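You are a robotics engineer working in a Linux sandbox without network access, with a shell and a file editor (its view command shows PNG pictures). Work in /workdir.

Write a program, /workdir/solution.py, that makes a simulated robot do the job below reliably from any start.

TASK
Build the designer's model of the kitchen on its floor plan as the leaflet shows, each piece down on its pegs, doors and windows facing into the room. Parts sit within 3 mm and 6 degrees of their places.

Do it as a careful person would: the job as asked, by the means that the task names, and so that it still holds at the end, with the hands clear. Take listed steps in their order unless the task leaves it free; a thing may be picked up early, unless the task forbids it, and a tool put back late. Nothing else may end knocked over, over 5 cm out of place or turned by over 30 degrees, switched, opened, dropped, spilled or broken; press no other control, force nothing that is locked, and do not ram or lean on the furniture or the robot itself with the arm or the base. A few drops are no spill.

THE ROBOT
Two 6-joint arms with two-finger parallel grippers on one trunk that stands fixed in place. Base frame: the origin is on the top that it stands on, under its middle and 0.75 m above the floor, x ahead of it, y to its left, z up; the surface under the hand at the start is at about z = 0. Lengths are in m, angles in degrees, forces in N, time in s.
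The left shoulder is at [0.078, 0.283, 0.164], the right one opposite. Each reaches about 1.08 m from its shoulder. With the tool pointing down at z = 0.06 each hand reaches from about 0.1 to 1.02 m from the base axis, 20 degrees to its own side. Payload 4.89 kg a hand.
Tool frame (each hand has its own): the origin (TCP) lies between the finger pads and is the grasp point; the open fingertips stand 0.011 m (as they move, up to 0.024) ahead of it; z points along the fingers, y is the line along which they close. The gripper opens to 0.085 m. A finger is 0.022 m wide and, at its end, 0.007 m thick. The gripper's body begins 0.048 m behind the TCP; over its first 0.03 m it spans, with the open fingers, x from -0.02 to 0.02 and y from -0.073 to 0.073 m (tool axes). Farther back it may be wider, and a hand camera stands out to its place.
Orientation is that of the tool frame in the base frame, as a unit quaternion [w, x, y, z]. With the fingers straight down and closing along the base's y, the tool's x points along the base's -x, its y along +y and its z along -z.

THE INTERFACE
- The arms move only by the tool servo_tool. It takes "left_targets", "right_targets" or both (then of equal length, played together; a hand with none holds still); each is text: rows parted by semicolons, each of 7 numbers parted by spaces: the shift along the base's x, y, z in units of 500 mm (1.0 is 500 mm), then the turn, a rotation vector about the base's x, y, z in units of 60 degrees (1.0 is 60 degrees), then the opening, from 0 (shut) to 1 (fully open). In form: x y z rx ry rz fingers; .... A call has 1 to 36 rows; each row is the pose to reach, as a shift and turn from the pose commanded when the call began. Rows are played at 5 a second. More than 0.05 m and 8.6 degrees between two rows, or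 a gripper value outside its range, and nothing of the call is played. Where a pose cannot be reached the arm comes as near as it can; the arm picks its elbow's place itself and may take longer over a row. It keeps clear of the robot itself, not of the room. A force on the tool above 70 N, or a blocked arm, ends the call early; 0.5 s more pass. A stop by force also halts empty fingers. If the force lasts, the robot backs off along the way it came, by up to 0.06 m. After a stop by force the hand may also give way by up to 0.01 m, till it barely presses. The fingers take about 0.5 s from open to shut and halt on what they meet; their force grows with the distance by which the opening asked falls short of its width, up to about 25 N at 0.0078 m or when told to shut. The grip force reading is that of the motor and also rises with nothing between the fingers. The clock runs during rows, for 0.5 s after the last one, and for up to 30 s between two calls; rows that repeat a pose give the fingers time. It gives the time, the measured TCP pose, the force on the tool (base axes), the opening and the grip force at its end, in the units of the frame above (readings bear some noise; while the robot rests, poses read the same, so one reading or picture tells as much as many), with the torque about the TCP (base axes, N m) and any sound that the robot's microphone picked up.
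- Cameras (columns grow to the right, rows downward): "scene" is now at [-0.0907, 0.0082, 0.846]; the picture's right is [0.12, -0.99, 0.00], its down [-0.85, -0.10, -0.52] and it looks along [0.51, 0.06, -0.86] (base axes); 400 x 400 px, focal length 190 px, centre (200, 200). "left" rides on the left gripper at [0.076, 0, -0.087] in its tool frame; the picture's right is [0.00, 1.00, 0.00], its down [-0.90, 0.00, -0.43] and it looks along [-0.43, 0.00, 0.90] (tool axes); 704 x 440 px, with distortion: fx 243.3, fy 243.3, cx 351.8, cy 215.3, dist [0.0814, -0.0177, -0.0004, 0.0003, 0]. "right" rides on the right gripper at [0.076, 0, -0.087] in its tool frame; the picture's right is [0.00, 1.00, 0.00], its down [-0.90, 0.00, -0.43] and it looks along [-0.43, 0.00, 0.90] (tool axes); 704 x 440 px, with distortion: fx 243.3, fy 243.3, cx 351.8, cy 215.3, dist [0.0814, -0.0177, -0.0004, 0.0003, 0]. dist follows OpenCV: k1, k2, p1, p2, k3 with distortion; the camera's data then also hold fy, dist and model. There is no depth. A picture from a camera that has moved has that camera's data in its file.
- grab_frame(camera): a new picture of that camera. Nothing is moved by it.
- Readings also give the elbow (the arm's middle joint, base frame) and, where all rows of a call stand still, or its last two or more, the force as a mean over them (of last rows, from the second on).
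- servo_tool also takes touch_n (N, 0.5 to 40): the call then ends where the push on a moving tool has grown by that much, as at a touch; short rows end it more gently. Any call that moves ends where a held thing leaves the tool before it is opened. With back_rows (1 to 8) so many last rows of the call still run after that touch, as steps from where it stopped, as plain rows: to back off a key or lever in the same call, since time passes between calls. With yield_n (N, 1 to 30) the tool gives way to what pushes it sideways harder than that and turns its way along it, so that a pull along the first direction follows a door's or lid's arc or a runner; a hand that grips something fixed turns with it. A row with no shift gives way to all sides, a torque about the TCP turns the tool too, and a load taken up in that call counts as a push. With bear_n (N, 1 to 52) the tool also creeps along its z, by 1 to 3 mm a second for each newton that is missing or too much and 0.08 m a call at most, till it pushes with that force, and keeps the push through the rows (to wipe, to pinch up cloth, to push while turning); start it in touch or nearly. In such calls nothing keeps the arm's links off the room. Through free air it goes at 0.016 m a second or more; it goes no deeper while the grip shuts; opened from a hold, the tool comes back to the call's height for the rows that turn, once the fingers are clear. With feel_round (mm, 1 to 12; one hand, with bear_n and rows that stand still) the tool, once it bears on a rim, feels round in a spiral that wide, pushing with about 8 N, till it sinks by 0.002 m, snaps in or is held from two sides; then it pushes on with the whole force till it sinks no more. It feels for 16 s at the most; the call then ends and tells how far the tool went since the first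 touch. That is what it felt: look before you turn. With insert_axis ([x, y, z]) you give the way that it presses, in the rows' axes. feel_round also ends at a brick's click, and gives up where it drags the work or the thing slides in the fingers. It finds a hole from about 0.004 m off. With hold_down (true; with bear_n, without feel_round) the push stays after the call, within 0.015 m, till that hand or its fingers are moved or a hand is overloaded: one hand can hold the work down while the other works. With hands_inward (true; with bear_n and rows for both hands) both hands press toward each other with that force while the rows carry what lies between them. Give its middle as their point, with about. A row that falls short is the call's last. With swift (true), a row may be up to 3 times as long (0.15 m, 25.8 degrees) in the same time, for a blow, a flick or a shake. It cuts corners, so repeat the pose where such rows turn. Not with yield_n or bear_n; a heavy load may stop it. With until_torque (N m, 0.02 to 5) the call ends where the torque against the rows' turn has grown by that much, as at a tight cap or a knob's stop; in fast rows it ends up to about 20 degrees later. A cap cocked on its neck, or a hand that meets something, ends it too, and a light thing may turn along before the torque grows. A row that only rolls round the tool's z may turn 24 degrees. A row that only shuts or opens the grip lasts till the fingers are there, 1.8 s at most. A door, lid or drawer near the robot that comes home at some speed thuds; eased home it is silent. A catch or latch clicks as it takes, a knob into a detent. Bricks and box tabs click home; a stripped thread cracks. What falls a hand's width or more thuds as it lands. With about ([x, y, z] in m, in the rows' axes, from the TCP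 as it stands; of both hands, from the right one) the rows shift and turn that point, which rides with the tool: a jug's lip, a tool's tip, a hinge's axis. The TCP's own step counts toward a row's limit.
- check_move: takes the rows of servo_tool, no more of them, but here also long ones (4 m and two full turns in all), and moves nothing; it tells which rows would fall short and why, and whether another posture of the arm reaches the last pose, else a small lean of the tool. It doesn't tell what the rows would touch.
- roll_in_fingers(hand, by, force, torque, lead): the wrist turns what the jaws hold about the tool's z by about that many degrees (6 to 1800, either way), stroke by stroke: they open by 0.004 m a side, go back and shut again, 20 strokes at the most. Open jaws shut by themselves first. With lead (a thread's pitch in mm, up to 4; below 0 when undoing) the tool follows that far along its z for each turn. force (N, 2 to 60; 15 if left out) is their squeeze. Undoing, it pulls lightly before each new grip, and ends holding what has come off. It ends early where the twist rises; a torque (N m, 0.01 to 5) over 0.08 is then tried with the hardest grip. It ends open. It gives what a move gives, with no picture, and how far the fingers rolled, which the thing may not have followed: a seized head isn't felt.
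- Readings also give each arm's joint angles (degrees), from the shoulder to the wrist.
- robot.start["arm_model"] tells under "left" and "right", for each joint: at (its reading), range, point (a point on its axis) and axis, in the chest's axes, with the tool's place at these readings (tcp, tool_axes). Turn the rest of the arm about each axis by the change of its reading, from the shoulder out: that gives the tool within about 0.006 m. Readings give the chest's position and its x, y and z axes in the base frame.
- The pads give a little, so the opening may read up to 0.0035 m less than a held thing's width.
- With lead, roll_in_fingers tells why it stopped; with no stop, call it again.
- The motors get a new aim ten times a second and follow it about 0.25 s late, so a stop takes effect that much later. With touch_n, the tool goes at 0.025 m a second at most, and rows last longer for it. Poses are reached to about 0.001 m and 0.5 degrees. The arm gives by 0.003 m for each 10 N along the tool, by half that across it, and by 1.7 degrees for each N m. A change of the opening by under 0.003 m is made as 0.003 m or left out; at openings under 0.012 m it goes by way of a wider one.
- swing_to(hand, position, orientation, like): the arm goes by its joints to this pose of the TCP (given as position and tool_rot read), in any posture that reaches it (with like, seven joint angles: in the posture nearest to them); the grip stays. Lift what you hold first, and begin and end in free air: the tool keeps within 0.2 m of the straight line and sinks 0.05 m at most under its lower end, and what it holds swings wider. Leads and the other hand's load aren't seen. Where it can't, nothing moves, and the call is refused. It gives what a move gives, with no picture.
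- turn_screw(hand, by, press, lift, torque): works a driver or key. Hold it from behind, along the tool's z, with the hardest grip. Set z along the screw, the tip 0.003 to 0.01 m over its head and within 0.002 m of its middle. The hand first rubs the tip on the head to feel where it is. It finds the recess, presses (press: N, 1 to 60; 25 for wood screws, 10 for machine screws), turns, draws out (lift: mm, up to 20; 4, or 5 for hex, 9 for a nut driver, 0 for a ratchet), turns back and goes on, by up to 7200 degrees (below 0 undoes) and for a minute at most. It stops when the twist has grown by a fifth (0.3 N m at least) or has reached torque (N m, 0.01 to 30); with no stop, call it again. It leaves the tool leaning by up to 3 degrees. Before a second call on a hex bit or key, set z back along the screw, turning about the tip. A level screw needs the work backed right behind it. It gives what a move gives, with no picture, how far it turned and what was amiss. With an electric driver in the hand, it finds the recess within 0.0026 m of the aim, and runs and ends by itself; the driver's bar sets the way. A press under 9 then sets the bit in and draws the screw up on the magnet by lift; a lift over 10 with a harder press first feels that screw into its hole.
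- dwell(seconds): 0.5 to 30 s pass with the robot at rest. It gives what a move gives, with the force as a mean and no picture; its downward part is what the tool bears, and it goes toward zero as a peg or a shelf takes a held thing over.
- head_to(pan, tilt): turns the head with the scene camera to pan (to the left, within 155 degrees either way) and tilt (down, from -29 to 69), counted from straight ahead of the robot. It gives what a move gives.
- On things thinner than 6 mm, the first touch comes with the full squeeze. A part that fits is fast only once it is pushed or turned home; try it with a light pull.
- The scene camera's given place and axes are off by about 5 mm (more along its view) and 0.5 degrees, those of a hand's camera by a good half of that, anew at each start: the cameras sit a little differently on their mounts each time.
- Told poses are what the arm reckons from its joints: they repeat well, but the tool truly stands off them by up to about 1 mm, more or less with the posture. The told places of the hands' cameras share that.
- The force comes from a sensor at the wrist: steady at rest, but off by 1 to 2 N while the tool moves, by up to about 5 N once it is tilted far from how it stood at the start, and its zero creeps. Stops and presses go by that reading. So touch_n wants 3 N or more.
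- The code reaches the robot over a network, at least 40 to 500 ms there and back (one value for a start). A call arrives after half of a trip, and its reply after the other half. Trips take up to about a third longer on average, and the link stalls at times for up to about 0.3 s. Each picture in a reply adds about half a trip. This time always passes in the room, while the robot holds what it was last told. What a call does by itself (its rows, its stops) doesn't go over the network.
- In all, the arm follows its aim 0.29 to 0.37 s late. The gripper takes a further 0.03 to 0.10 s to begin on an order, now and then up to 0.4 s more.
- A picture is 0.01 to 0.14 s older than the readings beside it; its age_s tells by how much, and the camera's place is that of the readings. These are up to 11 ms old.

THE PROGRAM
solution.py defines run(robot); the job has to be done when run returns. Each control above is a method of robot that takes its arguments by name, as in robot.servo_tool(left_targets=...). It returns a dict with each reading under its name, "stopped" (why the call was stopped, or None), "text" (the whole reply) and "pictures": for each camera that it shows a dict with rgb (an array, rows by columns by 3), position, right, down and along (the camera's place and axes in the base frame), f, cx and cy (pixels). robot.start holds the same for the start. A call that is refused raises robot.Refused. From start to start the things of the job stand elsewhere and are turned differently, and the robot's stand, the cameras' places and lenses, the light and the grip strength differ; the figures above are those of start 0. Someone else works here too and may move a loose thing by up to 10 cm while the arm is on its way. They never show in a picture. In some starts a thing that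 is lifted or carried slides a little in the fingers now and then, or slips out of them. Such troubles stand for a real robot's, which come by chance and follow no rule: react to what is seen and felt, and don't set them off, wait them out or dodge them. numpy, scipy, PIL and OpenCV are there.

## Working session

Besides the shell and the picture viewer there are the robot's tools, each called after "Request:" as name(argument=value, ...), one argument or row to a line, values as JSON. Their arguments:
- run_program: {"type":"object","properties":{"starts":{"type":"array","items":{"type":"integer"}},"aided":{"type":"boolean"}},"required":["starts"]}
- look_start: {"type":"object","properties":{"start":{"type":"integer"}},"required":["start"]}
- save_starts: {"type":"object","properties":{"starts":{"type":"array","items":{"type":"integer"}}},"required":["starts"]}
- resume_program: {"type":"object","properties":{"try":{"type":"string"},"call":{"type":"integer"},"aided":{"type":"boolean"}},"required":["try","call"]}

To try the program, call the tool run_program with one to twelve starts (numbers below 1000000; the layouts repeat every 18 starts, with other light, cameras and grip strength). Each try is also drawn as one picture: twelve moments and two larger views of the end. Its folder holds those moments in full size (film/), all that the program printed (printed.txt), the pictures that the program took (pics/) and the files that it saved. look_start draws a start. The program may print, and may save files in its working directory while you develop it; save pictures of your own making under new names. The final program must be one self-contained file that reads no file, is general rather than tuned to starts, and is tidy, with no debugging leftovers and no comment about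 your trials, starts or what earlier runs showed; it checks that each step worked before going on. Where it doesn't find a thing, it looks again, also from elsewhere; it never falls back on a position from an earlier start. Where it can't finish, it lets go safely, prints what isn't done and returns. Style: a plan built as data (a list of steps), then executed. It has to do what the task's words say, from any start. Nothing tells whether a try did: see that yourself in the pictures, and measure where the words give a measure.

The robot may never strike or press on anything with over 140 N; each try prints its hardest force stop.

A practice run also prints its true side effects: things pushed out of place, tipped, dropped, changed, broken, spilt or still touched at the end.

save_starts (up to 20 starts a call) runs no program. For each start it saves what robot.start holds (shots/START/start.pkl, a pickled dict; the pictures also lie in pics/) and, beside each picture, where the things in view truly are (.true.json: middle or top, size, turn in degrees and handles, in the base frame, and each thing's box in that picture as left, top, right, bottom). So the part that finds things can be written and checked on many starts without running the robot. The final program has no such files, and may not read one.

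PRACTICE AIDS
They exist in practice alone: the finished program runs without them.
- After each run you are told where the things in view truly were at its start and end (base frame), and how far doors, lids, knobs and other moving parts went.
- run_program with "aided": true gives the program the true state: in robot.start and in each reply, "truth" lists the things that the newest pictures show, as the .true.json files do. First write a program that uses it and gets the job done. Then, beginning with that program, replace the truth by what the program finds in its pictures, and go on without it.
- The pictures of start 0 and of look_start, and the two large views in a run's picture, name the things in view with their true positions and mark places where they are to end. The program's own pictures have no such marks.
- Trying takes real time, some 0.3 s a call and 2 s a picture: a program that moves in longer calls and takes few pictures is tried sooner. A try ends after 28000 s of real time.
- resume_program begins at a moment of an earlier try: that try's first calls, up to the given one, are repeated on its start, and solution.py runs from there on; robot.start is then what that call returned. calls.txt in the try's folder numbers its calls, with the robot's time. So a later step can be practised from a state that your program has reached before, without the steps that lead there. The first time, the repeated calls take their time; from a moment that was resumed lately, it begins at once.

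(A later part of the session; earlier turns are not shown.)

```bash
cd /workdir/dev; sed -n 76,162p m_view.py; cat m_floor.py m_face.py m_detect.py
```

```text
        strength = np.where(rising[:, None], np.maximum(slope @ [0.2, 0.3, 0.5], 0), np.sqrt((slope ** 2).mean(2)))
        before, here, after = strength[:, 5:-7], strength[:, 6:-6], strength[:, 7:-5]
        offsets = steps[6:-6]
        peak = (here >= before) & (here > after)
        merit = peak * np.sqrt(here) * np.exp(-(offsets / radius) ** 2)
        best = np.arange(len(pixels)), merit.argmax(1)
        bend = np.minimum(before[best] - 2 * here[best] + after[best], -1e-6)
        fine = 0.25 * (before[best] - after[best]) / bend
        level = np.log(np.maximum(profile.mean(2), 3))
        contrast = np.clip(level[best[0], best[1] + 11] - level[best[0], best[1] + 1], -1.3, 1.3)
        return offsets[best[1]] + np.clip(fine, -0.25, 0.25), here[best] * peak[best], contrast


# Sorts of edges: a body's; the rim of a bright, flat area; an inked line round such an area.  The last
# two run counter-clockwise.  In a blurred picture an inked line shows some pixels to its bright side,
# and any other edge some to its dark side for each unit of log contrast.
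BODY, RIM, INK = range(3)
FAINT_EDGE, BLUR_SHIFTS, BLUR_DOUBTS = 2.0, np.array([0.6, 0.3]), (0.3, 0.15)


@dataclass
class Outline:
    """Sample points on a shape's edges, with each edge's direction and sort, and the shape's solid."""
    points: np.ndarray
    ways: np.ndarray
    sorts: np.ndarray
    solid: Boxes = field(default_factory=Boxes)

    @classmethod
    def of(cls, edges, step, sort):
        points, ways = [], []
        for start, end in np.asarray(edges, float):
            length = np.linalg.norm(end - start)
            inset = min(1.5 * MM, 0.3 * length) * unit(end - start)
            samples = spaced(start + inset, end - inset, min(step, max(length / 6, 2 * MM)))
            points += list(samples)
            ways += [unit(end - start)] * len(samples)
        return cls(np.reshape(points, (-1, 3)), np.reshape(ways, (-1, 3)), np.full(len(points), sort))

    @classmethod
    def of_blocks(cls, blocks, solid):
        """The outer edges of blocks that may adjoin each other."""
        edges = [(corners[i], corners[i | bit]) for corners in blocks.corners()
                 for bit in (4, 2, 1) for i in range(8) if not i & bit]
        whole = cls.of(edges, 3 * MM, BODY)
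        first, second = np.roll(whole.ways, 1, axis=1), np.roll(whole.ways, 2, axis=1)
        filled = sum((solid.distances(whole.points + 0.6 * MM * (a * first + b * second)) == 0).any(0)
                     for a in (-1, 1) for b in (-1, 1))
        return cls(whole.points[filled == 1], whole.ways[filled == 1], whole.sorts[filled == 1], solid)

    @classmethod
    def of_drum(cls, radius, height):
        """The two rims of an upright cylinder."""
        spokes = np.array([turn(angle * Z) @ X for angle in range(0, 360, 12)])
        core = Boxes([height / 2 * Z] * 6, [turn(angle * Z) for angle in range(0, 90, 15)],
                     [(0.7 * radius, 0.7 * radius, height / 2)] * 6)
        return cls(np.vstack([radius * spokes, radius * spokes + height * Z]), np.tile(np.cross(Z, spokes), (2, 1)),
                   np.full(2 * len(spokes), BODY), core)

    def __add__(self, other):
        return Outline(np.vstack([self.points, other.points]), np.vstack([self.ways, other.ways]),
                       np.r_[self.sorts, other.sorts], self.solid + other.solid)

    def at(self, frame):
        return Outline(apply(frame, self.points), self.ways @ frame[:3, :3].T, self.sorts, self.solid.at(frame))

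    def only(self, chosen):
        return Outline(self.points[chosen], self.ways[chosen], self.sorts[chosen], self.solid)

    def seen(self, view, frame, others):
        """The samples that a view shows of the shape at a pose."""
        points = apply(frame, self.points)
        index = np.flatnonzero(view.shows(view.project(points)))
        blockers = self.solid.grown(-0.15 * MM).at(frame) + others
        return index[~blockers.hide(view.eye, points[index])]

    def crowded(self, view, frame, index):
        """Which of some samples lie on inner edges, too near the shape's border to show apart from it."""
        eye = apply(inv(frame), view.eye)
        rays = unit(self.points[index] - eye)
        pixel = unit(np.cross(rays, self.ways[index])) / view.focal[0]
        near, far = (self.solid.hide(eye, eye + rays + count * pixel) & self.solid.hide(eye, eye + rays - count * pixel)
                     for count in (0.05, 3.5))
        return near & ~far


@dataclass


# ----------------------------------------------------------------------------
# The floor plan and the leaflet
# ----------------------------------------------------------------------------

def rectangle(x0, x1, y0, y1, z):
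    """The edges of a level rectangle, given in mm, counter-clockwise."""
    corners = np.array([(x0, y0, z), (x1, y0, z), (x1, y1, z), (x0, y1, z)]) * MM
    return list(zip(corners, np.roll(corners, -1, axis=0)))


def plate_outline(footprints):
    """The floor plan's sheet, whose drawing is shrunk with it to lie just inside the plate's edges."""
    shrink = 1 - SHEET_INSET / np.abs(PLATE_SPAN)
    inked = [edge for span in footprints for edge in rectangle(*span * shrink, PLATE_TOP)]
    return Outline.of(rectangle(*PLATE_SPAN * shrink, PLATE_TOP), 4 * MM, RIM) + Outline.of(inked, 4 * MM, INK)


FOOTPRINTS = [step.footprint for step in PLAN if step.at[2] == PLATE_TOP]
LARGE_FOOTPRINTS = [(x0, x1, y0, y1) for x0, x1, y0, y1 in FOOTPRINTS if min(x1 - x0, y1 - y0) > 18 and max(x1 - x0, y1 - y0) > 40]
PLATE_ROUGH, PLATE_FINE = plate_outline(LARGE_FOOTPRINTS), plate_outline(FOOTPRINTS)
LEAFLET_LEAN = pose((0, 0, 6.5 * MM), turn(60 * X))
LEAFLET_OUTLINE = Outline.of(rectangle(-210, 210, 0, 269, 0), 8 * MM, RIM)
LEAFLET_SOLID = (Boxes.spanning((-211, 211, -2, 271, -8, 1)).at(LEAFLET_LEAN)
                 + Boxes.spanning((-211, 211, -2, 180, 0, 8), (-170, 170, 60, 180, 0, 100)))


def spot_plate(views):
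    """The plate's rough pose: where its rim and its large footprints show best."""
    grid = grid_over(-0.05, 0.75, -0.42, 0.42)
    edges, best = edge_field(views, PLATE_TOP * MM, grid), (-np.inf, None)
    for yaw in range(0, 360, 2):
        laid = Turned(edges, grid, yaw)
        scores = sum(sum(laid.sides(*span)) for span in [PLATE_SPAN, *LARGE_FOOTPRINTS])
        if scores.max() > best[0]:
            best = scores.max(), laid.place(*np.unravel_index(scores.argmax(), scores.shape))
    return best[1]


def calibrate(views, floor, mount):
    """The plate's pose and one camera's error on its mount, from views at several yaws and first guesses."""
    doubts = [10 * MM, 10 * MM, 3] + [4 * MM] * 3 + [0.5] * 3
    for outline, radii in (PLATE_ROUGH, (3, 2) if mount.any() else (10, 8, 5, 3)), (PLATE_FINE, (2, 1.5, 1.5)):
        def as_seen(values, view):
            return view.camera @ inv(nudged(view.told, mount + values[3:])) @ slid(floor, values)

        values, _, matches = fit_outline(outline, views, as_seen, doubts, radii)
        floor, mount = slid(floor, values), mount + values[3:]
    return floor, mount, share_hit(matches)


def find_leaflet(views, floor):
    """The pose of the leaflet's lower edge, looked for behind the plate."""
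    best = -1, None
    for x, y in itertools.product((-0.04, -0.013, 0.013, 0.04), (0.15, 0.175, 0.2)):
        guess = floor @ pose((x, y, 0))
        values, _, matches = fit_outline(LEAFLET_OUTLINE, views, lambda v, _: slid(guess, v) @ LEAFLET_LEAN,
                                         [0.03, 0.03, 6], (20, 12, 8, 5, 3))
        best = max(best, (share_hit(matches), slid(guess, values)), key=lambda found: found[0])
    return best[1]


# ----------------------------------------------------------------------------
# Telling a piece's sides apart by its doors, pegs and holes
# ----------------------------------------------------------------------------

FACE_CELL = 0.5 * MM
DARK, TAN = np.array([-1.0, 0, 0]), np.array([1.0, 0, -1])


def band_passed(image, shown):
    """What is left of a face's picture without its shading."""
    weight = shown.astype(np.float32)
    for _ in range(2):
        blurred, total = (cv2.GaussianBlur(layer.astype(np.float32), (0, 0), 6) for layer in (image * weight, weight))
        image = (image - blurred / np.maximum(total, 1e-3)) * weight
    return image


class Face:
    """One side of a kind of piece, with marks (x, y, width, height in mm about its middle) of a tint."""

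    def __init__(self, kind, normal, marks=(), tint=DARK, lift=0.0):
        self.normal, self.tint = np.asarray(normal, float), tint
        up = Y if self.normal[2] else Z
        right = np.cross(up, self.normal)
        xs, ys = (np.arange(MM - abs(way @ kind.half), abs(way @ kind.half) - MM, FACE_CELL) for way in (right, up))
        self.middle = kind.middle + self.normal * (kind.half + lift)
        self.points = self.middle + xs[:, None] * right + ys[:, None, None] * up
        self.inset = np.minimum(abs(right @ kind.half) - np.abs(xs), abs(up @ kind.half) - np.abs(ys)[:, None])
        self.pattern = np.zeros(self.inset.shape, np.float32)
        for x, y, width, height in np.multiply(marks, MM):
            cover_x, cover_y = (np.clip((size / 2 - np.abs(cells - at)) / FACE_CELL + 0.5, 0, min(1, size / FACE_CELL))
                                for cells, at, size in ((xs, x, width), (ys, y, height)))
            self.pattern = np.maximum(self.pattern, np.outer(cover_y, cover_x))

    def picture(self, frame, view, others):
        """The face as a view shows it, in log colours; which cells show; the cells to a pixel along each axis."""
        points = apply(frame, self.points)
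        pixels = view.project(points)
        facing = unit(view.eye - points) @ frame[:3, :3] @ self.normal
        coarse = points[::4, ::4]
        hidden = others.grown(2.5 * MM).hide(view.eye, coarse.reshape(-1, 3)).reshape(coarse.shape[:2])
        shown = view.shows(pixels) & (facing > 0.15) & ~np.kron(hidden, np.ones((4, 4), bool))[:len(points), :points.shape[1]]
        if not shown.any():
            return np.zeros(points.shape), shown, None
        steps = np.stack([np.median(np.gradient(pixels, axis=axis)[shown], axis=0) for axis in (0, 1)], axis=1)
        grain = np.linalg.norm(np.linalg.pinv(steps), axis=1)
        shown &= self.inset > FACE_CELL * 1.5 * grain.max()
        return np.log(np.maximum(view.colours(pixels), 0) + 20), shown, grain

    def evidence(self, frame, view, others):
        """Above zero if the view shows the marks on the face, below if it shows that they aren't there."""
        colours, shown, grain = self.picture(frame, view, others)
        if shown.sum() < 100:
            return 0.0
        seen = band_passed(ndimage.gaussian_filter(colours @ self.tint, 0.5 * grain), shown)
        expected = band_passed(ndimage.gaussian_filter(self.pattern, grain), shown)
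        near = shown & ndimage.maximum_filter(np.abs(expected) > 0.3 * np.abs(expected).max(), 13)
        expected = (expected * near).astype(np.float32)
        agreement = cv2.matchTemplate(np.pad(seen, 3).astype(np.float32), expected, cv2.TM_CCORR).max()
        likeness = agreement / (np.linalg.norm(expected) * np.linalg.norm(seen[near]) + 1e-6)
        clearness = np.clip(np.linalg.norm(expected) / np.sqrt(grain.prod()) - 0.2, 0, 1.5)
        return (likeness - 0.47) * clearness * min(1, near.sum() / grain.prod() / 150)


@functools.lru_cache(maxsize=None)
def marked_faces(kind):
    """A kind's underside with its holes, its top if it has pegs, and its front if it has one."""
    faces = [Face(kind, -Z, [(-x, y, 4.5, 4.5) for x, y in kind.holes])]
    if kind.pegs:
        faces.append(Face(kind, Z, [(x, y, 4, 4) for x, y in kind.pegs], TAN, PEG * MM / 2))
    if kind.front:
        faces.append(Face(kind, kind.front, [(x, y - kind.size[2] / 2, *size) for x, y, *size in kind.marks]))
    return faces


def lookalikes(piece):
    """The poses that a piece may have, given only the room that it takes."""
    kind = piece.kind
    turns = [np.eye(3)] if len(kind.free_turns) > 1 else [np.eye(3), turn(180 * Z)]
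    if piece.tumbled:
        turns += [turn(180 * X) @ first for first in turns]
    return [piece.pose @ pose(kind.middle, axes) @ pose(-kind.middle) for axes in turns]


def telling_faces(piece):
    return marked_faces(piece.kind)[0 if piece.tumbled else -1:]


def face_piece(piece, views, others):
    """Give a piece the likeliest of its lookalike poses, and note whether the views leave a doubt."""
    kind, poses = piece.kind, lookalikes(piece)
    scores = np.zeros(len(poses))
    for view in nearest_views(views, piece.middle, 8) if len(poses) > 1 else ():
        fits = [fit_pose(kind.outline, [view], frame, (MM, MM, MM, 0.1, 0.1, 0.5), (2, 1.5), others) for frame in poses]
        if max(fit.share for fit in fits) > FAINT_SHARE:
            scores += [sum(face.evidence(fit.pose, view, others) for face in telling_faces(piece))
                       + 2 * fit.share * (kind.lopsided and bool(kind.parts)) for fit in fits]
    piece.pose = poses[scores.argmax()]
    piece.faced = len(poses) == 1 or np.diff(np.sort(scores))[-1] > 0.4


# ----------------------------------------------------------------------------
# Finding the pieces
# ----------------------------------------------------------------------------

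SURE_SHARE, LEAST_SHARE, FAINT_SHARE = 0.78, 0.68, 0.55
RACK_TOP, SLACK = 8 * MM, 0.5


@dataclass(eq=False)
class Piece:
    kind: Kind
    pose: np.ndarray
    share: float = 0.0       # how much of its outline the pictures bore out
    sure: bool = False       # whether it is known to be there
    level: bool = True       # whether it rests flat on the table or on its strip
    tumbled: bool = False    # whether it may have any side up
    faced: bool = False      # whether its pose is known to be the right one of those that look alike

    @property
    def solid(self):
        return self.kind.solid.at(self.pose)

    @property
    def middle(self):
        return apply(self.pose, self.kind.middle)

    @property
    def up(self):
        """The axis of its own that points most nearly up."""
        axis = np.abs(self.pose[2, :3]).argmax()
        return np.sign(self.pose[2, axis]) * np.eye(3)[axis]

    @property
    def attitude(self):
        """Its axes if it rested flat, with that side up."""
        return turn(180 * X if self.up[2] < 0 else 90 * np.cross(self.up, Z))

    @property
    def rack(self):
        """The peg strip that it stands on, if any."""
        if not self.kind.racked or self.tumbled or self.pose[2, 3] < RACK_TOP / 2:
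            return Boxes()
        x, y = (127, 26) if self.kind.size[0] > self.kind.size[1] else (26, 127)
        return Boxes.spanning((-x, x, -y, y, -RACK_TOP / MM, PEG)).at(self.pose)

    def overlaps(self, solid):
        return self.kind.blocks.at(self.pose).gap(solid) < -2.5 * MM

    def fits_among(self, pieces):
        return not any(self.overlaps(other.solid) or self.overlaps(other.rack.widened(-8 * MM)) for other in pieces)


def solid_of(pieces):
    return sum((piece.solid for piece in pieces), Boxes())


def spot_tops(views, grid, height, width, depth, count):
    """Likely poses of a level rectangle of a size in mm at a height."""
    edges, found = edge_field(views, height, grid), []
    for yaw in np.arange(0, 180, 2 if max(width, depth) > 100 else 4):
        laid = Turned(edges, grid, yaw)
        sides = laid.sides(-width / 2, width / 2, -depth / 2, depth / 2)
        scores = sum(sides) / 8 + functools.reduce(np.minimum, sides) / 2
        rows, columns = np.nonzero((scores > 0.08) & (scores == cv2.dilate(scores, np.ones((5, 5)))))
        for k in np.argsort(-scores[rows, columns])[:count]:
            found.append((scores[rows[k], columns[k]], laid.place(rows[k], columns[k])))
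    kept = []
    for _, place in sorted(found, key=lambda item: -item[0]):
        if len(kept) < count and all(np.linalg.norm(place[:2, 3] - other[:2, 3]) > 8 * MM for other in kept):
            kept.append(place)
    return kept


def guesses(kind, views, grid, level, attitude=np.eye(3), count=30):
    """Where a piece of a kind may be, resting in an attitude on a level."""
    width, depth, height = np.abs(attitude @ kind.size)
    resting = pose((level + height * MM / 2) * Z, attitude) @ pose(-kind.middle)
    return [place @ resting for place in spot_tops(views, grid, level + height * MM, width, depth, count)]


def with_variants(pieces):
    """The pieces and, of those that aren't plain blocks, the lookalikes."""
    return [replace(piece, pose=frame) for piece in pieces
            for frame in (lookalikes(piece) if piece.kind.parts else [piece.pose])]


def span_round(point, reach):
    return np.repeat(point[:2], 2) + [-reach, reach, -reach, reach]


def nearest_views(views, point, count):
    showing = [view for view in views if view.shows(view.project(point[None]))[0]]
    return sorted(showing, key=lambda view: np.linalg.norm(view.eye - point))[:count]


def is_speckled(piece, views, others):
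    face, spreads = Face(piece.kind, Z * np.sign(piece.pose[2, 2] + 0.5)), []
    for view in nearest_views(views, piece.middle, 3):
        colours, shown, _ = face.picture(piece.pose, view, others)
        if shown.mean() > 0.3:
            spreads.append(np.median(np.abs(band_passed(colours.mean(2), shown))[shown]))
    return bool(spreads) and np.median(spreads) > 0.018


def settle(piece):
    """Lay a piece flat on the table if it seems to be very nearly so."""
    up, height = piece.pose[:3, :3] @ piece.up, abs(piece.up @ piece.kind.half)
    if up[2] > np.cos(np.radians(3)) and abs(piece.middle[2] - height) < 2.5 * MM:
        axes = turn(np.degrees(np.cross(up, Z))) @ piece.pose[:3, :3]
        piece.pose, piece.level = pose((*piece.middle[:2], height), axes) @ pose(-piece.kind.middle), True


def fit_loose(piece, views, others):
    """Move a piece to where the views show it, and rate the fit."""
    kind, upright = piece.kind, np.abs(piece.up)
    free = np.r_[1 - upright, upright] + 1e-3 if piece.level else 1
    fit = fit_pose(kind.outline, nearest_views(views, piece.middle, 7), piece.pose,
                   np.repeat([3 * MM, 4], 3) * free, (5, 3, 2, 1.5)[piece.level:], others, kind.middle, SLACK)
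    piece.pose, piece.share = fit.pose, fit.merit
    if kind.speckled is not None and not piece.sure and is_speckled(piece, views, others) != kind.speckled:
        piece.share /= 2
    if not piece.level:
        settle(piece)


def choose_pieces(candidates, wanted, views, known, may_be):
    """The candidates that fit best and don't overlap, one for each wanted kind; and the rest, the best first."""
    chosen = []
    for _ in range(3):
        for piece in candidates:
            fit_loose(piece, views, known + solid_of(other for other in chosen if not piece.overlaps(other.solid)))
        candidates = [piece for piece in candidates if piece.share > 0.4 and may_be(piece)]
        candidates.sort(key=lambda piece: -piece.share)
        chosen, open_kinds = [], list(wanted)
        for piece in candidates:
            if piece.share > LEAST_SHARE and piece.kind in open_kinds and piece.fits_among(chosen):
                chosen.append(piece)
                open_kinds.remove(piece.kind)
    return chosen, [piece for piece in candidates if piece not in chosen]


def has_moved(piece, view, others):
    """Whether a view shows that a piece isn't in its place, or shows it clearly better somewhere near."""
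    def glance(frame, radii):
        return fit_pose(piece.kind.outline, [view], frame, (2 * MM, 2 * MM, MM, 0.2, 0.2, 2), radii, others,
                        piece.kind.middle)

    here = glance(piece.pose, (3, 2, 1.5))
    if here.count < 20 or here.even_share > SURE_SHARE:
        return False
    places = guesses(piece.kind, [view], grid_over(*span_round(piece.middle, 0.18)), piece.pose[2, 3], count=12)
    places = [place for place in places if piece.up[2] > 0 and not Piece(piece.kind, place).overlaps(others)]
    rivals = [glance(place, (4, 2.5, 1.5)) for place in places[:6]]
    return here.even_share < 0.4 or any(rival.merit > here.even_share + 0.1 for rival in rivals
                                        if np.linalg.norm(rival.pose[:2, 3] - here.pose[:2, 3]) > 4 * MM)
```

```bash
cd /workdir/dev; cat m_arm.py m_plan.py m_grip.py
```

```text
# ----------------------------------------------------------------------------
# An arm: its moves and its camera
# ----------------------------------------------------------------------------

ROW_SHIFT, ROW_TURN, MOST_ROWS, ROWS_A_SECOND = 0.045, 8.0, 36, 5
TOUCH = 5.0
PARKS = ((0.44, 0.42, 0.32), (0.46, 0.3, 0.38), (0.34, 0.64, 0.3), (0.44, 0.2, 0.43))


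class Trouble(Exception):
    """A step went wrong in a way that a fresh look may mend."""


class Arm:
    def __init__(self, robot, side):
        self.robot, self.side, self.reading = robot, side, robot.start
        self.shoulder = np.add(robot.start["chest position"], robot.start["arm_model"][side]["point"][0])
        self.inward = -np.sign(self.shoulder[1])
        self.aim, self.opening = self.tool, FULL_OPENING
        self.mount = np.zeros(6)
        self.parks = [tool_pose((x, -self.inward * y, z), 0) for x, y, z in PARKS]
        self.other = self.load = None
        self.barred = []         # the poses that it has failed to get to

    @property
    def tool(self):
        w, x, y, z = self.reading[f"{self.side}_tool_rot"]
        return pose(self.reading[f"{self.side}_position"], Rotation.from_quat([x, y, z, w]).as_matrix())

    @property
    def width(self):
        return self.reading[f"{self.side}_width"]

    @property
    def force(self):
        return np.array(self.reading[f"{self.side}_contact_force"])

    @property
    def cargo(self):
        """The solid of what the hand holds, in the tool's frame."""
        return self.load.piece.kind.solid.at(self.load.hold) if self.load else Boxes()

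    @property
    def dropped(self):
        """Whether the fingers have lost their load."""
        return self.load is not None and self.width < self.load.transfer.grip.width / 2

    def posture(self, tool):
        return posture_for(self.shoulder, tool)

    def body(self, tool=None):
        """The hand and the links at a tool pose, or as they stand now."""
        tool = self.tool if tool is None else tool
        return hand_at(tool, self.width), self.posture(tool).links

    def yaw_and_lean(self, tool):
        """A tool pose as tool_pose takes it, with the yaw counted as the wrist winds."""
        axis = np.cross(-Z, tool[:3, 2])
        lean = unit(axis) * np.degrees(np.arctan2(np.linalg.norm(axis), -tool[2, 2]))
        posture = self.posture(tool)
        about = posture.heading + posture.twist
        return about + wrap(yaw_of(turn(-lean) @ tool[:3, :3] @ DOWN) - about), lean

    def between(self, start, end, shift, angle, eased=False):
        """The poses from start to end in steps of at most that shift and angle."""
        (yaw, lean), (end_yaw, end_lean) = self.yaw_and_lean(start), self.yaw_and_lean(end)
        way = end[:3, 3] - start[:3, 3]
        swing = abs(end_yaw - yaw) + np.linalg.norm(end_lean - lean)
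        count = int(np.ceil(max(np.linalg.norm(way) / shift, swing / angle, 1)))
        paces = np.r_[0.35, 0.7, np.ones(max(count - 2, 0)), 0.7, 0.35] if eased and count > 1 else np.ones(count)
        return [tool_pose(start[:3, 3] + part * way, yaw + part * (end_yaw - yaw), lean + part * (end_lean - lean))
                for part in np.cumsum(paces) / paces.sum()]

    def targets(self, poses):
        rows = [np.r_[(row[:3, 3] - self.aim[:3, 3]) / 0.5, rotvec_of(row @ inv(self.aim)) / 60,
                      self.opening / FULL_OPENING] for row in poses]
        return {f"{self.side}_targets": "; ".join(" ".join(f"{value:.6f}" for value in row) for row in rows)}

    def falls_short(self, end):
        """Whether the robot says that it can't go straight to a pose."""
        poses = self.between(self.aim, end, ROW_SHIFT / 2, ROW_TURN)
        return "fall short" in self.robot.check_move(**self.targets(poses))["text"]

    def play(self, poses, **options):
        """Play poses as rows; returns why the robot stopped short, or None."""
        while poses:
            turns = [np.linalg.norm(rotvec_of(b @ inv(a))) for a, b in zip([self.aim] + poses, poses)]
            count = min(MOST_ROWS, np.searchsorted(np.cumsum(turns), 170))
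            self.reading = self.robot.servo_tool(**self.targets(poses[:count]), **options)
            self.aim, poses = self.tool if self.reading["stopped"] else poses[count - 1], poses[count:]
            if self.dropped:
                raise Trouble(f"the {self.load.piece.kind.name} has left the fingers")
            if self.reading["stopped"]:
                return self.reading["stopped"]
        return None

    def move(self, end, pace=1.0, **options):
        """Go straight to a pose through free air.

        The rows count from the commanded pose, which is never told: aim follows it, and is drawn
        toward the readings so that their steady offset drops out but not their scatter.
        """
        for _ in range(2):
            poses = self.between(self.aim, end, pace * ROW_SHIFT, pace * ROW_TURN, eased=True)
            stopped = self.play(poses + [end], **options)
            if stopped:
                raise Trouble(f"the {self.side} arm was {stopped}")
            miss = inv(end) @ self.tool
            if np.linalg.norm(miss[:3, 3]) < 2 * MM and np.linalg.norm(rotvec_of(miss)) < 1:
                self.aim = nudged(end, 0.35 * np.r_[miss[:3, 3], rotvec_of(miss)])
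                return
            self.aim = self.tool
            if np.linalg.norm(self.force) > 2 * TOUCH:
                break
        raise Trouble(f"the {self.side} arm fell short")

    def creep(self, end, speed):
        """Go straight to a pose at a speed in m/s, and stop at a touch."""
        self.move(end, speed / ROWS_A_SECOND / ROW_SHIFT, touch_n=TOUCH)

    def line_up(self, end, pace):
        """Go over a pose without changing height."""
        self.move(shifted(end, (self.aim[2, 3] - end[2, 3]) * Z), pace)

    def set_opening(self, opening):
        self.opening = np.clip(opening, 0, FULL_OPENING)
        self.play([self.aim] * 2)

    def look(self):
        picture = self.robot.grab_frame(camera=self.side)["pictures"][self.side]
        hand, links = self.body()
        return View(picture, self.mount, [hand[:-2].grown(MM), links, *self.other.body()])


# ----------------------------------------------------------------------------
# Room to move in: clear poses, ways and places to look from
# ----------------------------------------------------------------------------

# The table, and the walls and chairs round it.
BOUNDS = Boxes.spanning((-1000, 1500, -1000, 1000, -100, 0), (-1000, 1500, -1000, -770, 0, 1500),
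                        (-1000, 1500, 770, 1000, 0, 1500), (1000, 1500, -1000, 1000, 0, 1500),
                        (-1000, -160, -210, 360, 0, 210))
TRAVEL_GAP, TIGHT_GAP, LINK_GAP, SELF_GAP, SPARE_GAP = np.array([14, 1, 4, 22, 8]) * MM
SAFE_HEIGHT, HIGHEST = 0.21, 0.46
FINGER_SWEEP = Boxes.spanning((-11, 11, -25, 25, -30, 25), (-11, 11, -42, 42, -30, 20))
SIGHTS = unit(np.array([(-0.33, 0, 1), (-0.12, 0.55, 1), (-0.12, -0.55, 1), (0.05, 0, 1)]))


class Room:
    """What one arm has to keep clear of, with a load (in the tool's frame) and at a width, or at any width."""

    def __init__(self, arm, things, other_tool=None, load=Boxes(), width=None):
        self.arm, self.things, self.load = arm, things + BOUNDS, load
        self.hand = FINGER_SWEEP + hand_at(pose(), FULL_OPENING) if width is None else hand_at(pose(), width)
        self.other_hand, self.other_links = arm.other.body(other_tool)

    def reaches(self, tool, spare=0.0):
        """Whether the arm reaches a pose without its links coming near anything, itself included."""
        posture = self.arm.posture(tool)
        if posture is None or abs(posture.twist) > 170:
            return False
        moving, inner = posture.moving, posture.foot + posture.upper
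        hand, load = self.hand.at(tool), self.load.at(tool)
        return (min(inner.gap(posture.wrist), inner.gap(hand)) > SELF_GAP + spare
                and moving.gap(self.things) > LINK_GAP + spare
                and min(moving.gap(self.other_links), moving.gap(self.other_hand), self.other_links.gap(hand),
                        (hand + load).gap(self.other_hand)) > SELF_GAP + spare
                and (inner + self.other_links).gap(load) > TIGHT_GAP)

    def clear(self, tool, gap=TRAVEL_GAP, load_gap=None):
        """Whether the arm reaches a pose and its hand and load leave a gap to everything there."""
        load_gap = gap if load_gap is None else load_gap
        return (self.hand.at(tool).gap(self.things, gap) >= gap
                and self.load.at(tool).gap(self.things, abs(load_gap)) >= load_gap and self.reaches(tool))

    def passable(self, start, end, gap=TRAVEL_GAP, load_gap=None):
        if self.arm.posture(start) is None or self.arm.posture(end) is None:
            return False
        poses = self.arm.between(start, end, 12 * MM, 5)
        if not all(self.clear(poses[k], gap, load_gap) for k in np.argsort(np.arange(len(poses)) % 5, kind="stable")):
            return False
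        twists = [self.arm.posture(tool).twist for tool in [start] + poses]
        return np.abs(np.diff(twists)).max() < 30

    def above(self, tool):
        """The first pose straight above a pose at which the hand and its load are well clear of all things."""
        while tool[2, 3] < HIGHEST and (self.hand + self.load).at(tool).gap(self.things, TRAVEL_GAP) < TRAVEL_GAP:
            tool = shifted(tool, 4 * MM * Z)
        return tool

    def plain_way(self, start, goal, lowest):
        """Straight to a goal, or up, across as low as is clear, and down; or None."""
        if min(start[2, 3], goal[2, 3]) >= lowest - MM and self.clear(start) and self.passable(start, goal):
            return [goal]
        for height in np.arange(max(start[2, 3], goal[2, 3], lowest), HIGHEST, 15 * MM):
            first, last = (shifted(end, (height - end[2, 3]) * Z) for end in (start, goal))
            if self.clear(first) and self.clear(last) and self.passable(first, last):
                upright = all(self.passable(*leg, TIGHT_GAP, -TIGHT_GAP) for leg in ((start, first), (goal, last)))
                return [first, last, goal] if upright else None
        return None

    def escape(self, start):
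        """Small steps from a tight corner till the hand gets straight to the open space before the arm; or None."""
        start = self.above(start)
        if not self.reaches(start):
            return None
        yaw, lean = self.arm.yaw_and_lean(start)
        first, steps = np.r_[start[:3, 3], yaw, lean[:2]], np.array([0.025, 0.025, 0.025, 15, 10, 10])
        hub = np.array([0.36, -0.27 * self.arm.inward, 0.33, np.clip(self.arm.posture(start).twist, -150, 150), 0, 0])
        queue, ways = [(0, (0,) * 6, ())], {(): [start]}
        for _ in range(1200):
            _, node, parent = heapq.heappop(queue)
            at = first + steps * node
            tool = tool_pose(at[:3], at[3], (*at[4:], 0))
            if node not in ways and self.passable(ways[parent][-1], tool):
                ways[node] = ways[parent] + [tool]
                if self.passable(tool, tool_pose(hub[:3], hub[3])):
                    return ways[node] + [tool_pose(hub[:3], hub[3])]
                for move in (*np.eye(6, dtype=int), *-np.eye(6, dtype=int)):
                    left = np.linalg.norm(((at - hub) / steps + move) * [1, 1, 1, 0.4, 0.4, 0.4])
                    heapq.heappush(queue, (left, tuple(node + move), node))
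            if not queue:
                break
        return None

    def way(self, start, goal, lowest=0.0):
        """The corners of a clear way to a goal, or None."""
        if not self.reaches(goal) or any(np.allclose(goal, barred, atol=0.02) for barred in self.arm.barred):
            return None
        corners = self.plain_way(start, goal, lowest)
        if corners is None:
            out, back = self.escape(start), self.escape(goal)
            if not (out and back and self.passable(out[-1], back[-1])):
                return None
            rest, corners = out[1:] + back[::-1], out[:1]
            while rest:
                skip = next((k for k in range(len(rest) - 1, 0, -1) if self.passable(corners[-1], rest[k])), 0)
                corners, rest = corners + [rest[skip]], rest[skip + 1:]
            corners.append(goal)
        return [corner for corner, before in zip(corners, [start] + corners) if not np.allclose(corner, before, atol=0.2 * MM)]

    def vantages(self, points, normals, blockers, distances, earlier, headroom=0.0, squareness=1):
        """Clear tool poses, with the hand above a height, for a picture of points that face along normals.

        The best comes first; slanting looks, the more so with squareness, and places near the eyes of
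        earlier pictures count for less.
        """
        target, start, options = points.mean(0), self.arm.aim, []
        start_yaw, _ = self.arm.yaw_and_lean(start)
        for distance, height, bearing in itertools.product(distances, (35, 48, 62, 78), range(0, 360, 20)):
            eye = target + distance * turn(bearing * Z) @ turn(-height * Y) @ X
            rays = points - eye
            facing = np.maximum(-(unit(rays) * normals).sum(1), 0)
            worth = facing ** squareness / (rays ** 2).sum(1) * ~blockers.hide(eye, points)
            for former in earlier:
                worth *= np.clip(np.linalg.norm(unit(eye - target) - unit(former - target)), 0.05, 1)
            for sight in SIGHTS if worth.any() else ():
                tool = tool_seeing(eye, target, sight)
                if self.arm.posture(tool) is not None:
                    x, y, z = (rays @ tool[:3, :3]).T
                    framed = (np.abs(y) < 1.2 * z) & (-0.75 * z < x) & (x < 0.27 * z)
                    yaw, lean = self.arm.yaw_and_lean(tool)
                    effort = abs(yaw - start_yaw) / 900 + np.linalg.norm(lean) / 200 + np.linalg.norm(tool[:3, 3] - start[:3, 3]) / 2
                    options.append((worth @ framed / (1 + effort), tool))
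        return (tool for merit, tool in sorted(options, key=lambda option: -option[0])
                if merit > 0 and self.hand.at(tool).corners()[..., 2].min() > headroom
                and self.clear(tool, 20 * MM) and self.reaches(tool, SPARE_GAP))


def tool_seeing(eye, target, sight):
    """The least leaning tool pose whose camera, at the eye, has the target along a line of the tool's frame."""
    wanted, level = unit(target - eye), DOWN @ sight
    yaw = np.degrees(np.arctan2(wanted[1], wanted[0]) - np.arctan2(level[1], level[0]))
    level = turn(yaw * Z) @ level
    tool = tool_pose((0, 0, 0), yaw, unit(np.cross(level, wanted)) * np.degrees(np.arccos(min(1, level @ wanted))))
    return shifted(tool, eye - tool[:3, :3] @ CAMERA_AT)


# ----------------------------------------------------------------------------
# Grips
# ----------------------------------------------------------------------------

WIDEST_GRIP = 0.0795
DEPTHS = np.array([0.5, 1.7, 2.8, 4, 5.4, 6.5, 8, 10, 12.5, 15, 18, 21, 25, 30]) * MM
LEANS = (0, 12, -12, 22, -22, 33, -33, 45, -45, 57, -57)
PAD = np.array([(x, 0, -back) for x in range(-10, 11, 2) for back in range(1, 37, 2)]) * MM
# How far the open pads stand off the piece, how far the fingers keep from other things, and the cost of that.
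SPACINGS = ((8 * MM, 6 * MM, 0.0), (5 * MM, 4 * MM, 0.15), (3 * MM, 2.5 * MM, 0.4))
LEAST_GAP, MOST_LEAN = 1.5 * MM, 61


@dataclass(eq=False)
class Grip:
    """A way to hold a piece, in the piece's frame."""
    tool: np.ndarray
    width: float
    contact: np.ndarray      # the middle of the area that the pads touch
    spread: float            # that area's mean radius

    def merit(self, kind, frames):
        """How good the grip is for a piece that is taken and put down in these poses."""
        leans = np.degrees(np.arccos(np.clip([-frame[2, :3] @ self.tool[:3, 2] for frame in frames], -1, 1)))
        lever = max(np.linalg.norm(frame[:2, :3] @ (self.contact - kind.middle)) for frame in frames)
        strain = 8 * kind.half.prod() * lever / self.spread / 0.003
        merit = min(self.spread, 10 * MM) / (10 * MM) - strain - lever / 0.08 - ((leans / 30) ** 2).sum() / 8
        return merit if leans.max() < MOST_LEAN else -np.inf


@functools.lru_cache(maxsize=None)
def grips_for(kind, up):
    """The grips across a piece that rests with this axis of its own pointing up."""
    up, grips = np.array(up, float), []
    lows, highs = kind.blocks.middles - kind.blocks.halves, kind.blocks.middles + kind.blocks.halves
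    for closing in (*np.eye(3), *-np.eye(3)):
        if closing @ up or 2 * abs(closing @ kind.half) > WIDEST_GRIP:
            continue
        side, axis = np.cross(closing, up), np.abs(closing).argmax()
        reach, height = abs(side @ kind.half), 2 * abs(up @ kind.half)
        offsets = [0] if kind.round and up[2] else np.arange(-(reach // 0.005), reach // 0.005 + 1) * 0.005
        for lean, offset, depth in itertools.product(LEANS, offsets, DEPTHS):
            if depth + 11 * MM * abs(np.sin(np.radians(lean))) > height - LEAST_GAP:
                continue
            along = turn(lean * closing) @ -up
            tips = pose(kind.middle + (height / 2 - depth) * up + offset * side,
                        np.column_stack([np.cross(closing, along), closing, along]))
            points = apply(tips, PAD)
            over = np.delete((points[:, None] > lows) & (points[:, None] < highs), axis, axis=2).all(2)
            if not over.any():
                continue
            low, high = lows[over.any(0), axis].min(), highs[over.any(0), axis].max()
            touched = points[(over & (lows[:, axis] < low + MM)).any(1) & (over & (highs[:, axis] > high - MM)).any(1)]
            if len(touched) >= 15:
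                tips[axis, 3] = (low + high) / 2
                grips.append(Grip(tips @ pose(-fingertip_reach(high - low) * Z), high - low, touched.mean(0),
                                  np.sqrt(touched.var(0).sum())))
    return grips


def corner_grips(kind):
    """Grips on two opposite edges of a small piece that stands: just good enough to move it to a better place."""
    width, depth, height = kind.size
    blade = Kind(kind.name, (np.hypot(width, depth), 10, height), ())
    diagonals = [flat_pose(0, 0, 0, np.degrees(np.arctan2(side * depth, width))) for side in (1, -1)]
    return [Grip(diagonal @ grip.tool, grip.width, apply(diagonal, grip.contact), grip.spread)
            for diagonal in diagonals for grip in grips_for(blade, tuple(Z)) if grip.width > 11 * MM]


@dataclass(eq=False)
class Transfer:
    """How a piece gets to a goal: the arm, its grip and openings, and where the other arm waits."""
    arm: Arm
    grip: Grip
    turn: np.ndarray         # which of the piece's equal poses the grip counts from
    goal: np.ndarray
    opening: float
    release: float
    park: np.ndarray

    def tool_at(self, piece):
        return piece.pose @ self.turn @ self.grip.tool


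def hand_fits(tool, widths, things):
    """Whether the hand has room at a pose with its fingers at these widths, and on the way straight up."""
    return (all(hand_at(tool, width).gap(things, LEAST_GAP) >= LEAST_GAP for width in widths)
            and all(hand_at(shifted(tool, rise * Z), max(widths)).gap(things, LEAST_GAP) >= LEAST_GAP
                    for rise in np.arange(0.015, 0.15, 0.015)))


def transfers(piece, grips, goals, arms, may_park, things, focus, shunned):
    """The ways to move a piece to one of the goals, which differ only in place and yaw; the best first.

    Of equal ways, that one comes first which ends with the hand's camera nearest to the focus.
    """
    kind, goals, options = piece.kind, np.array(goals), []
    turns = [flat_pose(0, 0, 0, yaw) for yaw in (range(0, 180, 30) if kind.round and piece.up[2] else (0,))]
    around = {margin: things.widened(margin - LEAST_GAP) + BOUNDS for _, margin, _ in SPACINGS}
    for grip in grips:
        offsets = np.linalg.norm((goals @ grip.tool @ np.r_[CAMERA_AT, 1])[:, :2] - focus[:2], axis=1)
        merit = grip.merit(kind, (piece.pose, goals[0])) - 0.1 * offsets.min()
        for index, arm, (standoff, margin, cost) in itertools.product(range(len(turns)), arms, SPACINGS):
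            if merit > -2 and grip.width + 2 * standoff <= FULL_OPENING + MM:
                options.append((merit - cost - 0.3 * (arm.shoulder[1] * piece.middle[1] < 0), grip, index, arm,
                                min(grip.width + 2 * standoff, FULL_OPENING), margin, tuple(np.argsort(offsets)[:24])))

    @functools.lru_cache(maxsize=None)
    def roomy_goals(grip, release, choices):
        if hand_at(grip.tool, grip.width)[2:].gap(kind.solid, 2 * MM) < 2 * MM:
            return []
        return [k for k in choices if hand_fits(goals[k] @ grip.tool, (grip.width, release), around[SPACINGS[-1][1]])]

    def works(arm, grip, frame, park):
        tool, laden = frame @ grip.tool, Room(arm, things, park, kind.solid.at(inv(grip.tool)), grip.width)
        return (laden.reaches(tool) and laden.reaches(shifted(tool, 0.035 * Z))
                and Room(arm, things, park).reaches(shifted(tool, 0.055 * Z)))

    @functools.lru_cache(maxsize=None)
    def parks_at_start(arm, grip, index):
        return [(number, park) for number, park in enumerate(arm.other.parks) if works(arm, grip, piece.pose @ turns[index], park)]

    for _, grip, index, arm, opening, margin, choices in sorted(options, key=lambda option: -option[0]):
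        tool, release = piece.pose @ turns[index] @ grip.tool, min(opening, grip.width + 8 * MM)
        if (arm.posture(tool) is None
                or any(arm is former and np.allclose(tool, spoilt, atol=0.02) for former, spoilt in shunned)
                or not (hand_fits(tool, (grip.width, opening), around[margin]) and roomy_goals(grip, release, choices))):
            continue
        for k, (number, park) in itertools.product(roomy_goals(grip, release, choices), parks_at_start(arm, grip, index)):
            if works(arm, grip, goals[k], park) and may_park(arm, number):
                yield Transfer(arm, grip, turns[index], goals[k], opening, release, park)
                break


def tips_toward_upright(piece):
    """The attitudes that one tip of the hand can give a lying piece, those nearest to upright first."""
    def tippable(up, new_up):
        return not up @ new_up and 2 * abs(np.cross(up, new_up) @ piece.kind.half) <= WIDEST_GRIP

    ups = [up for up in (Z, X, -X, Y, -Y) if tippable(piece.up, up)]
    ups.sort(key=lambda up: (not up[2], not tippable(up, Z), abs(up @ piece.kind.half)))
    return [turn(90 * np.cross(up, Z)) for up in ups]
```

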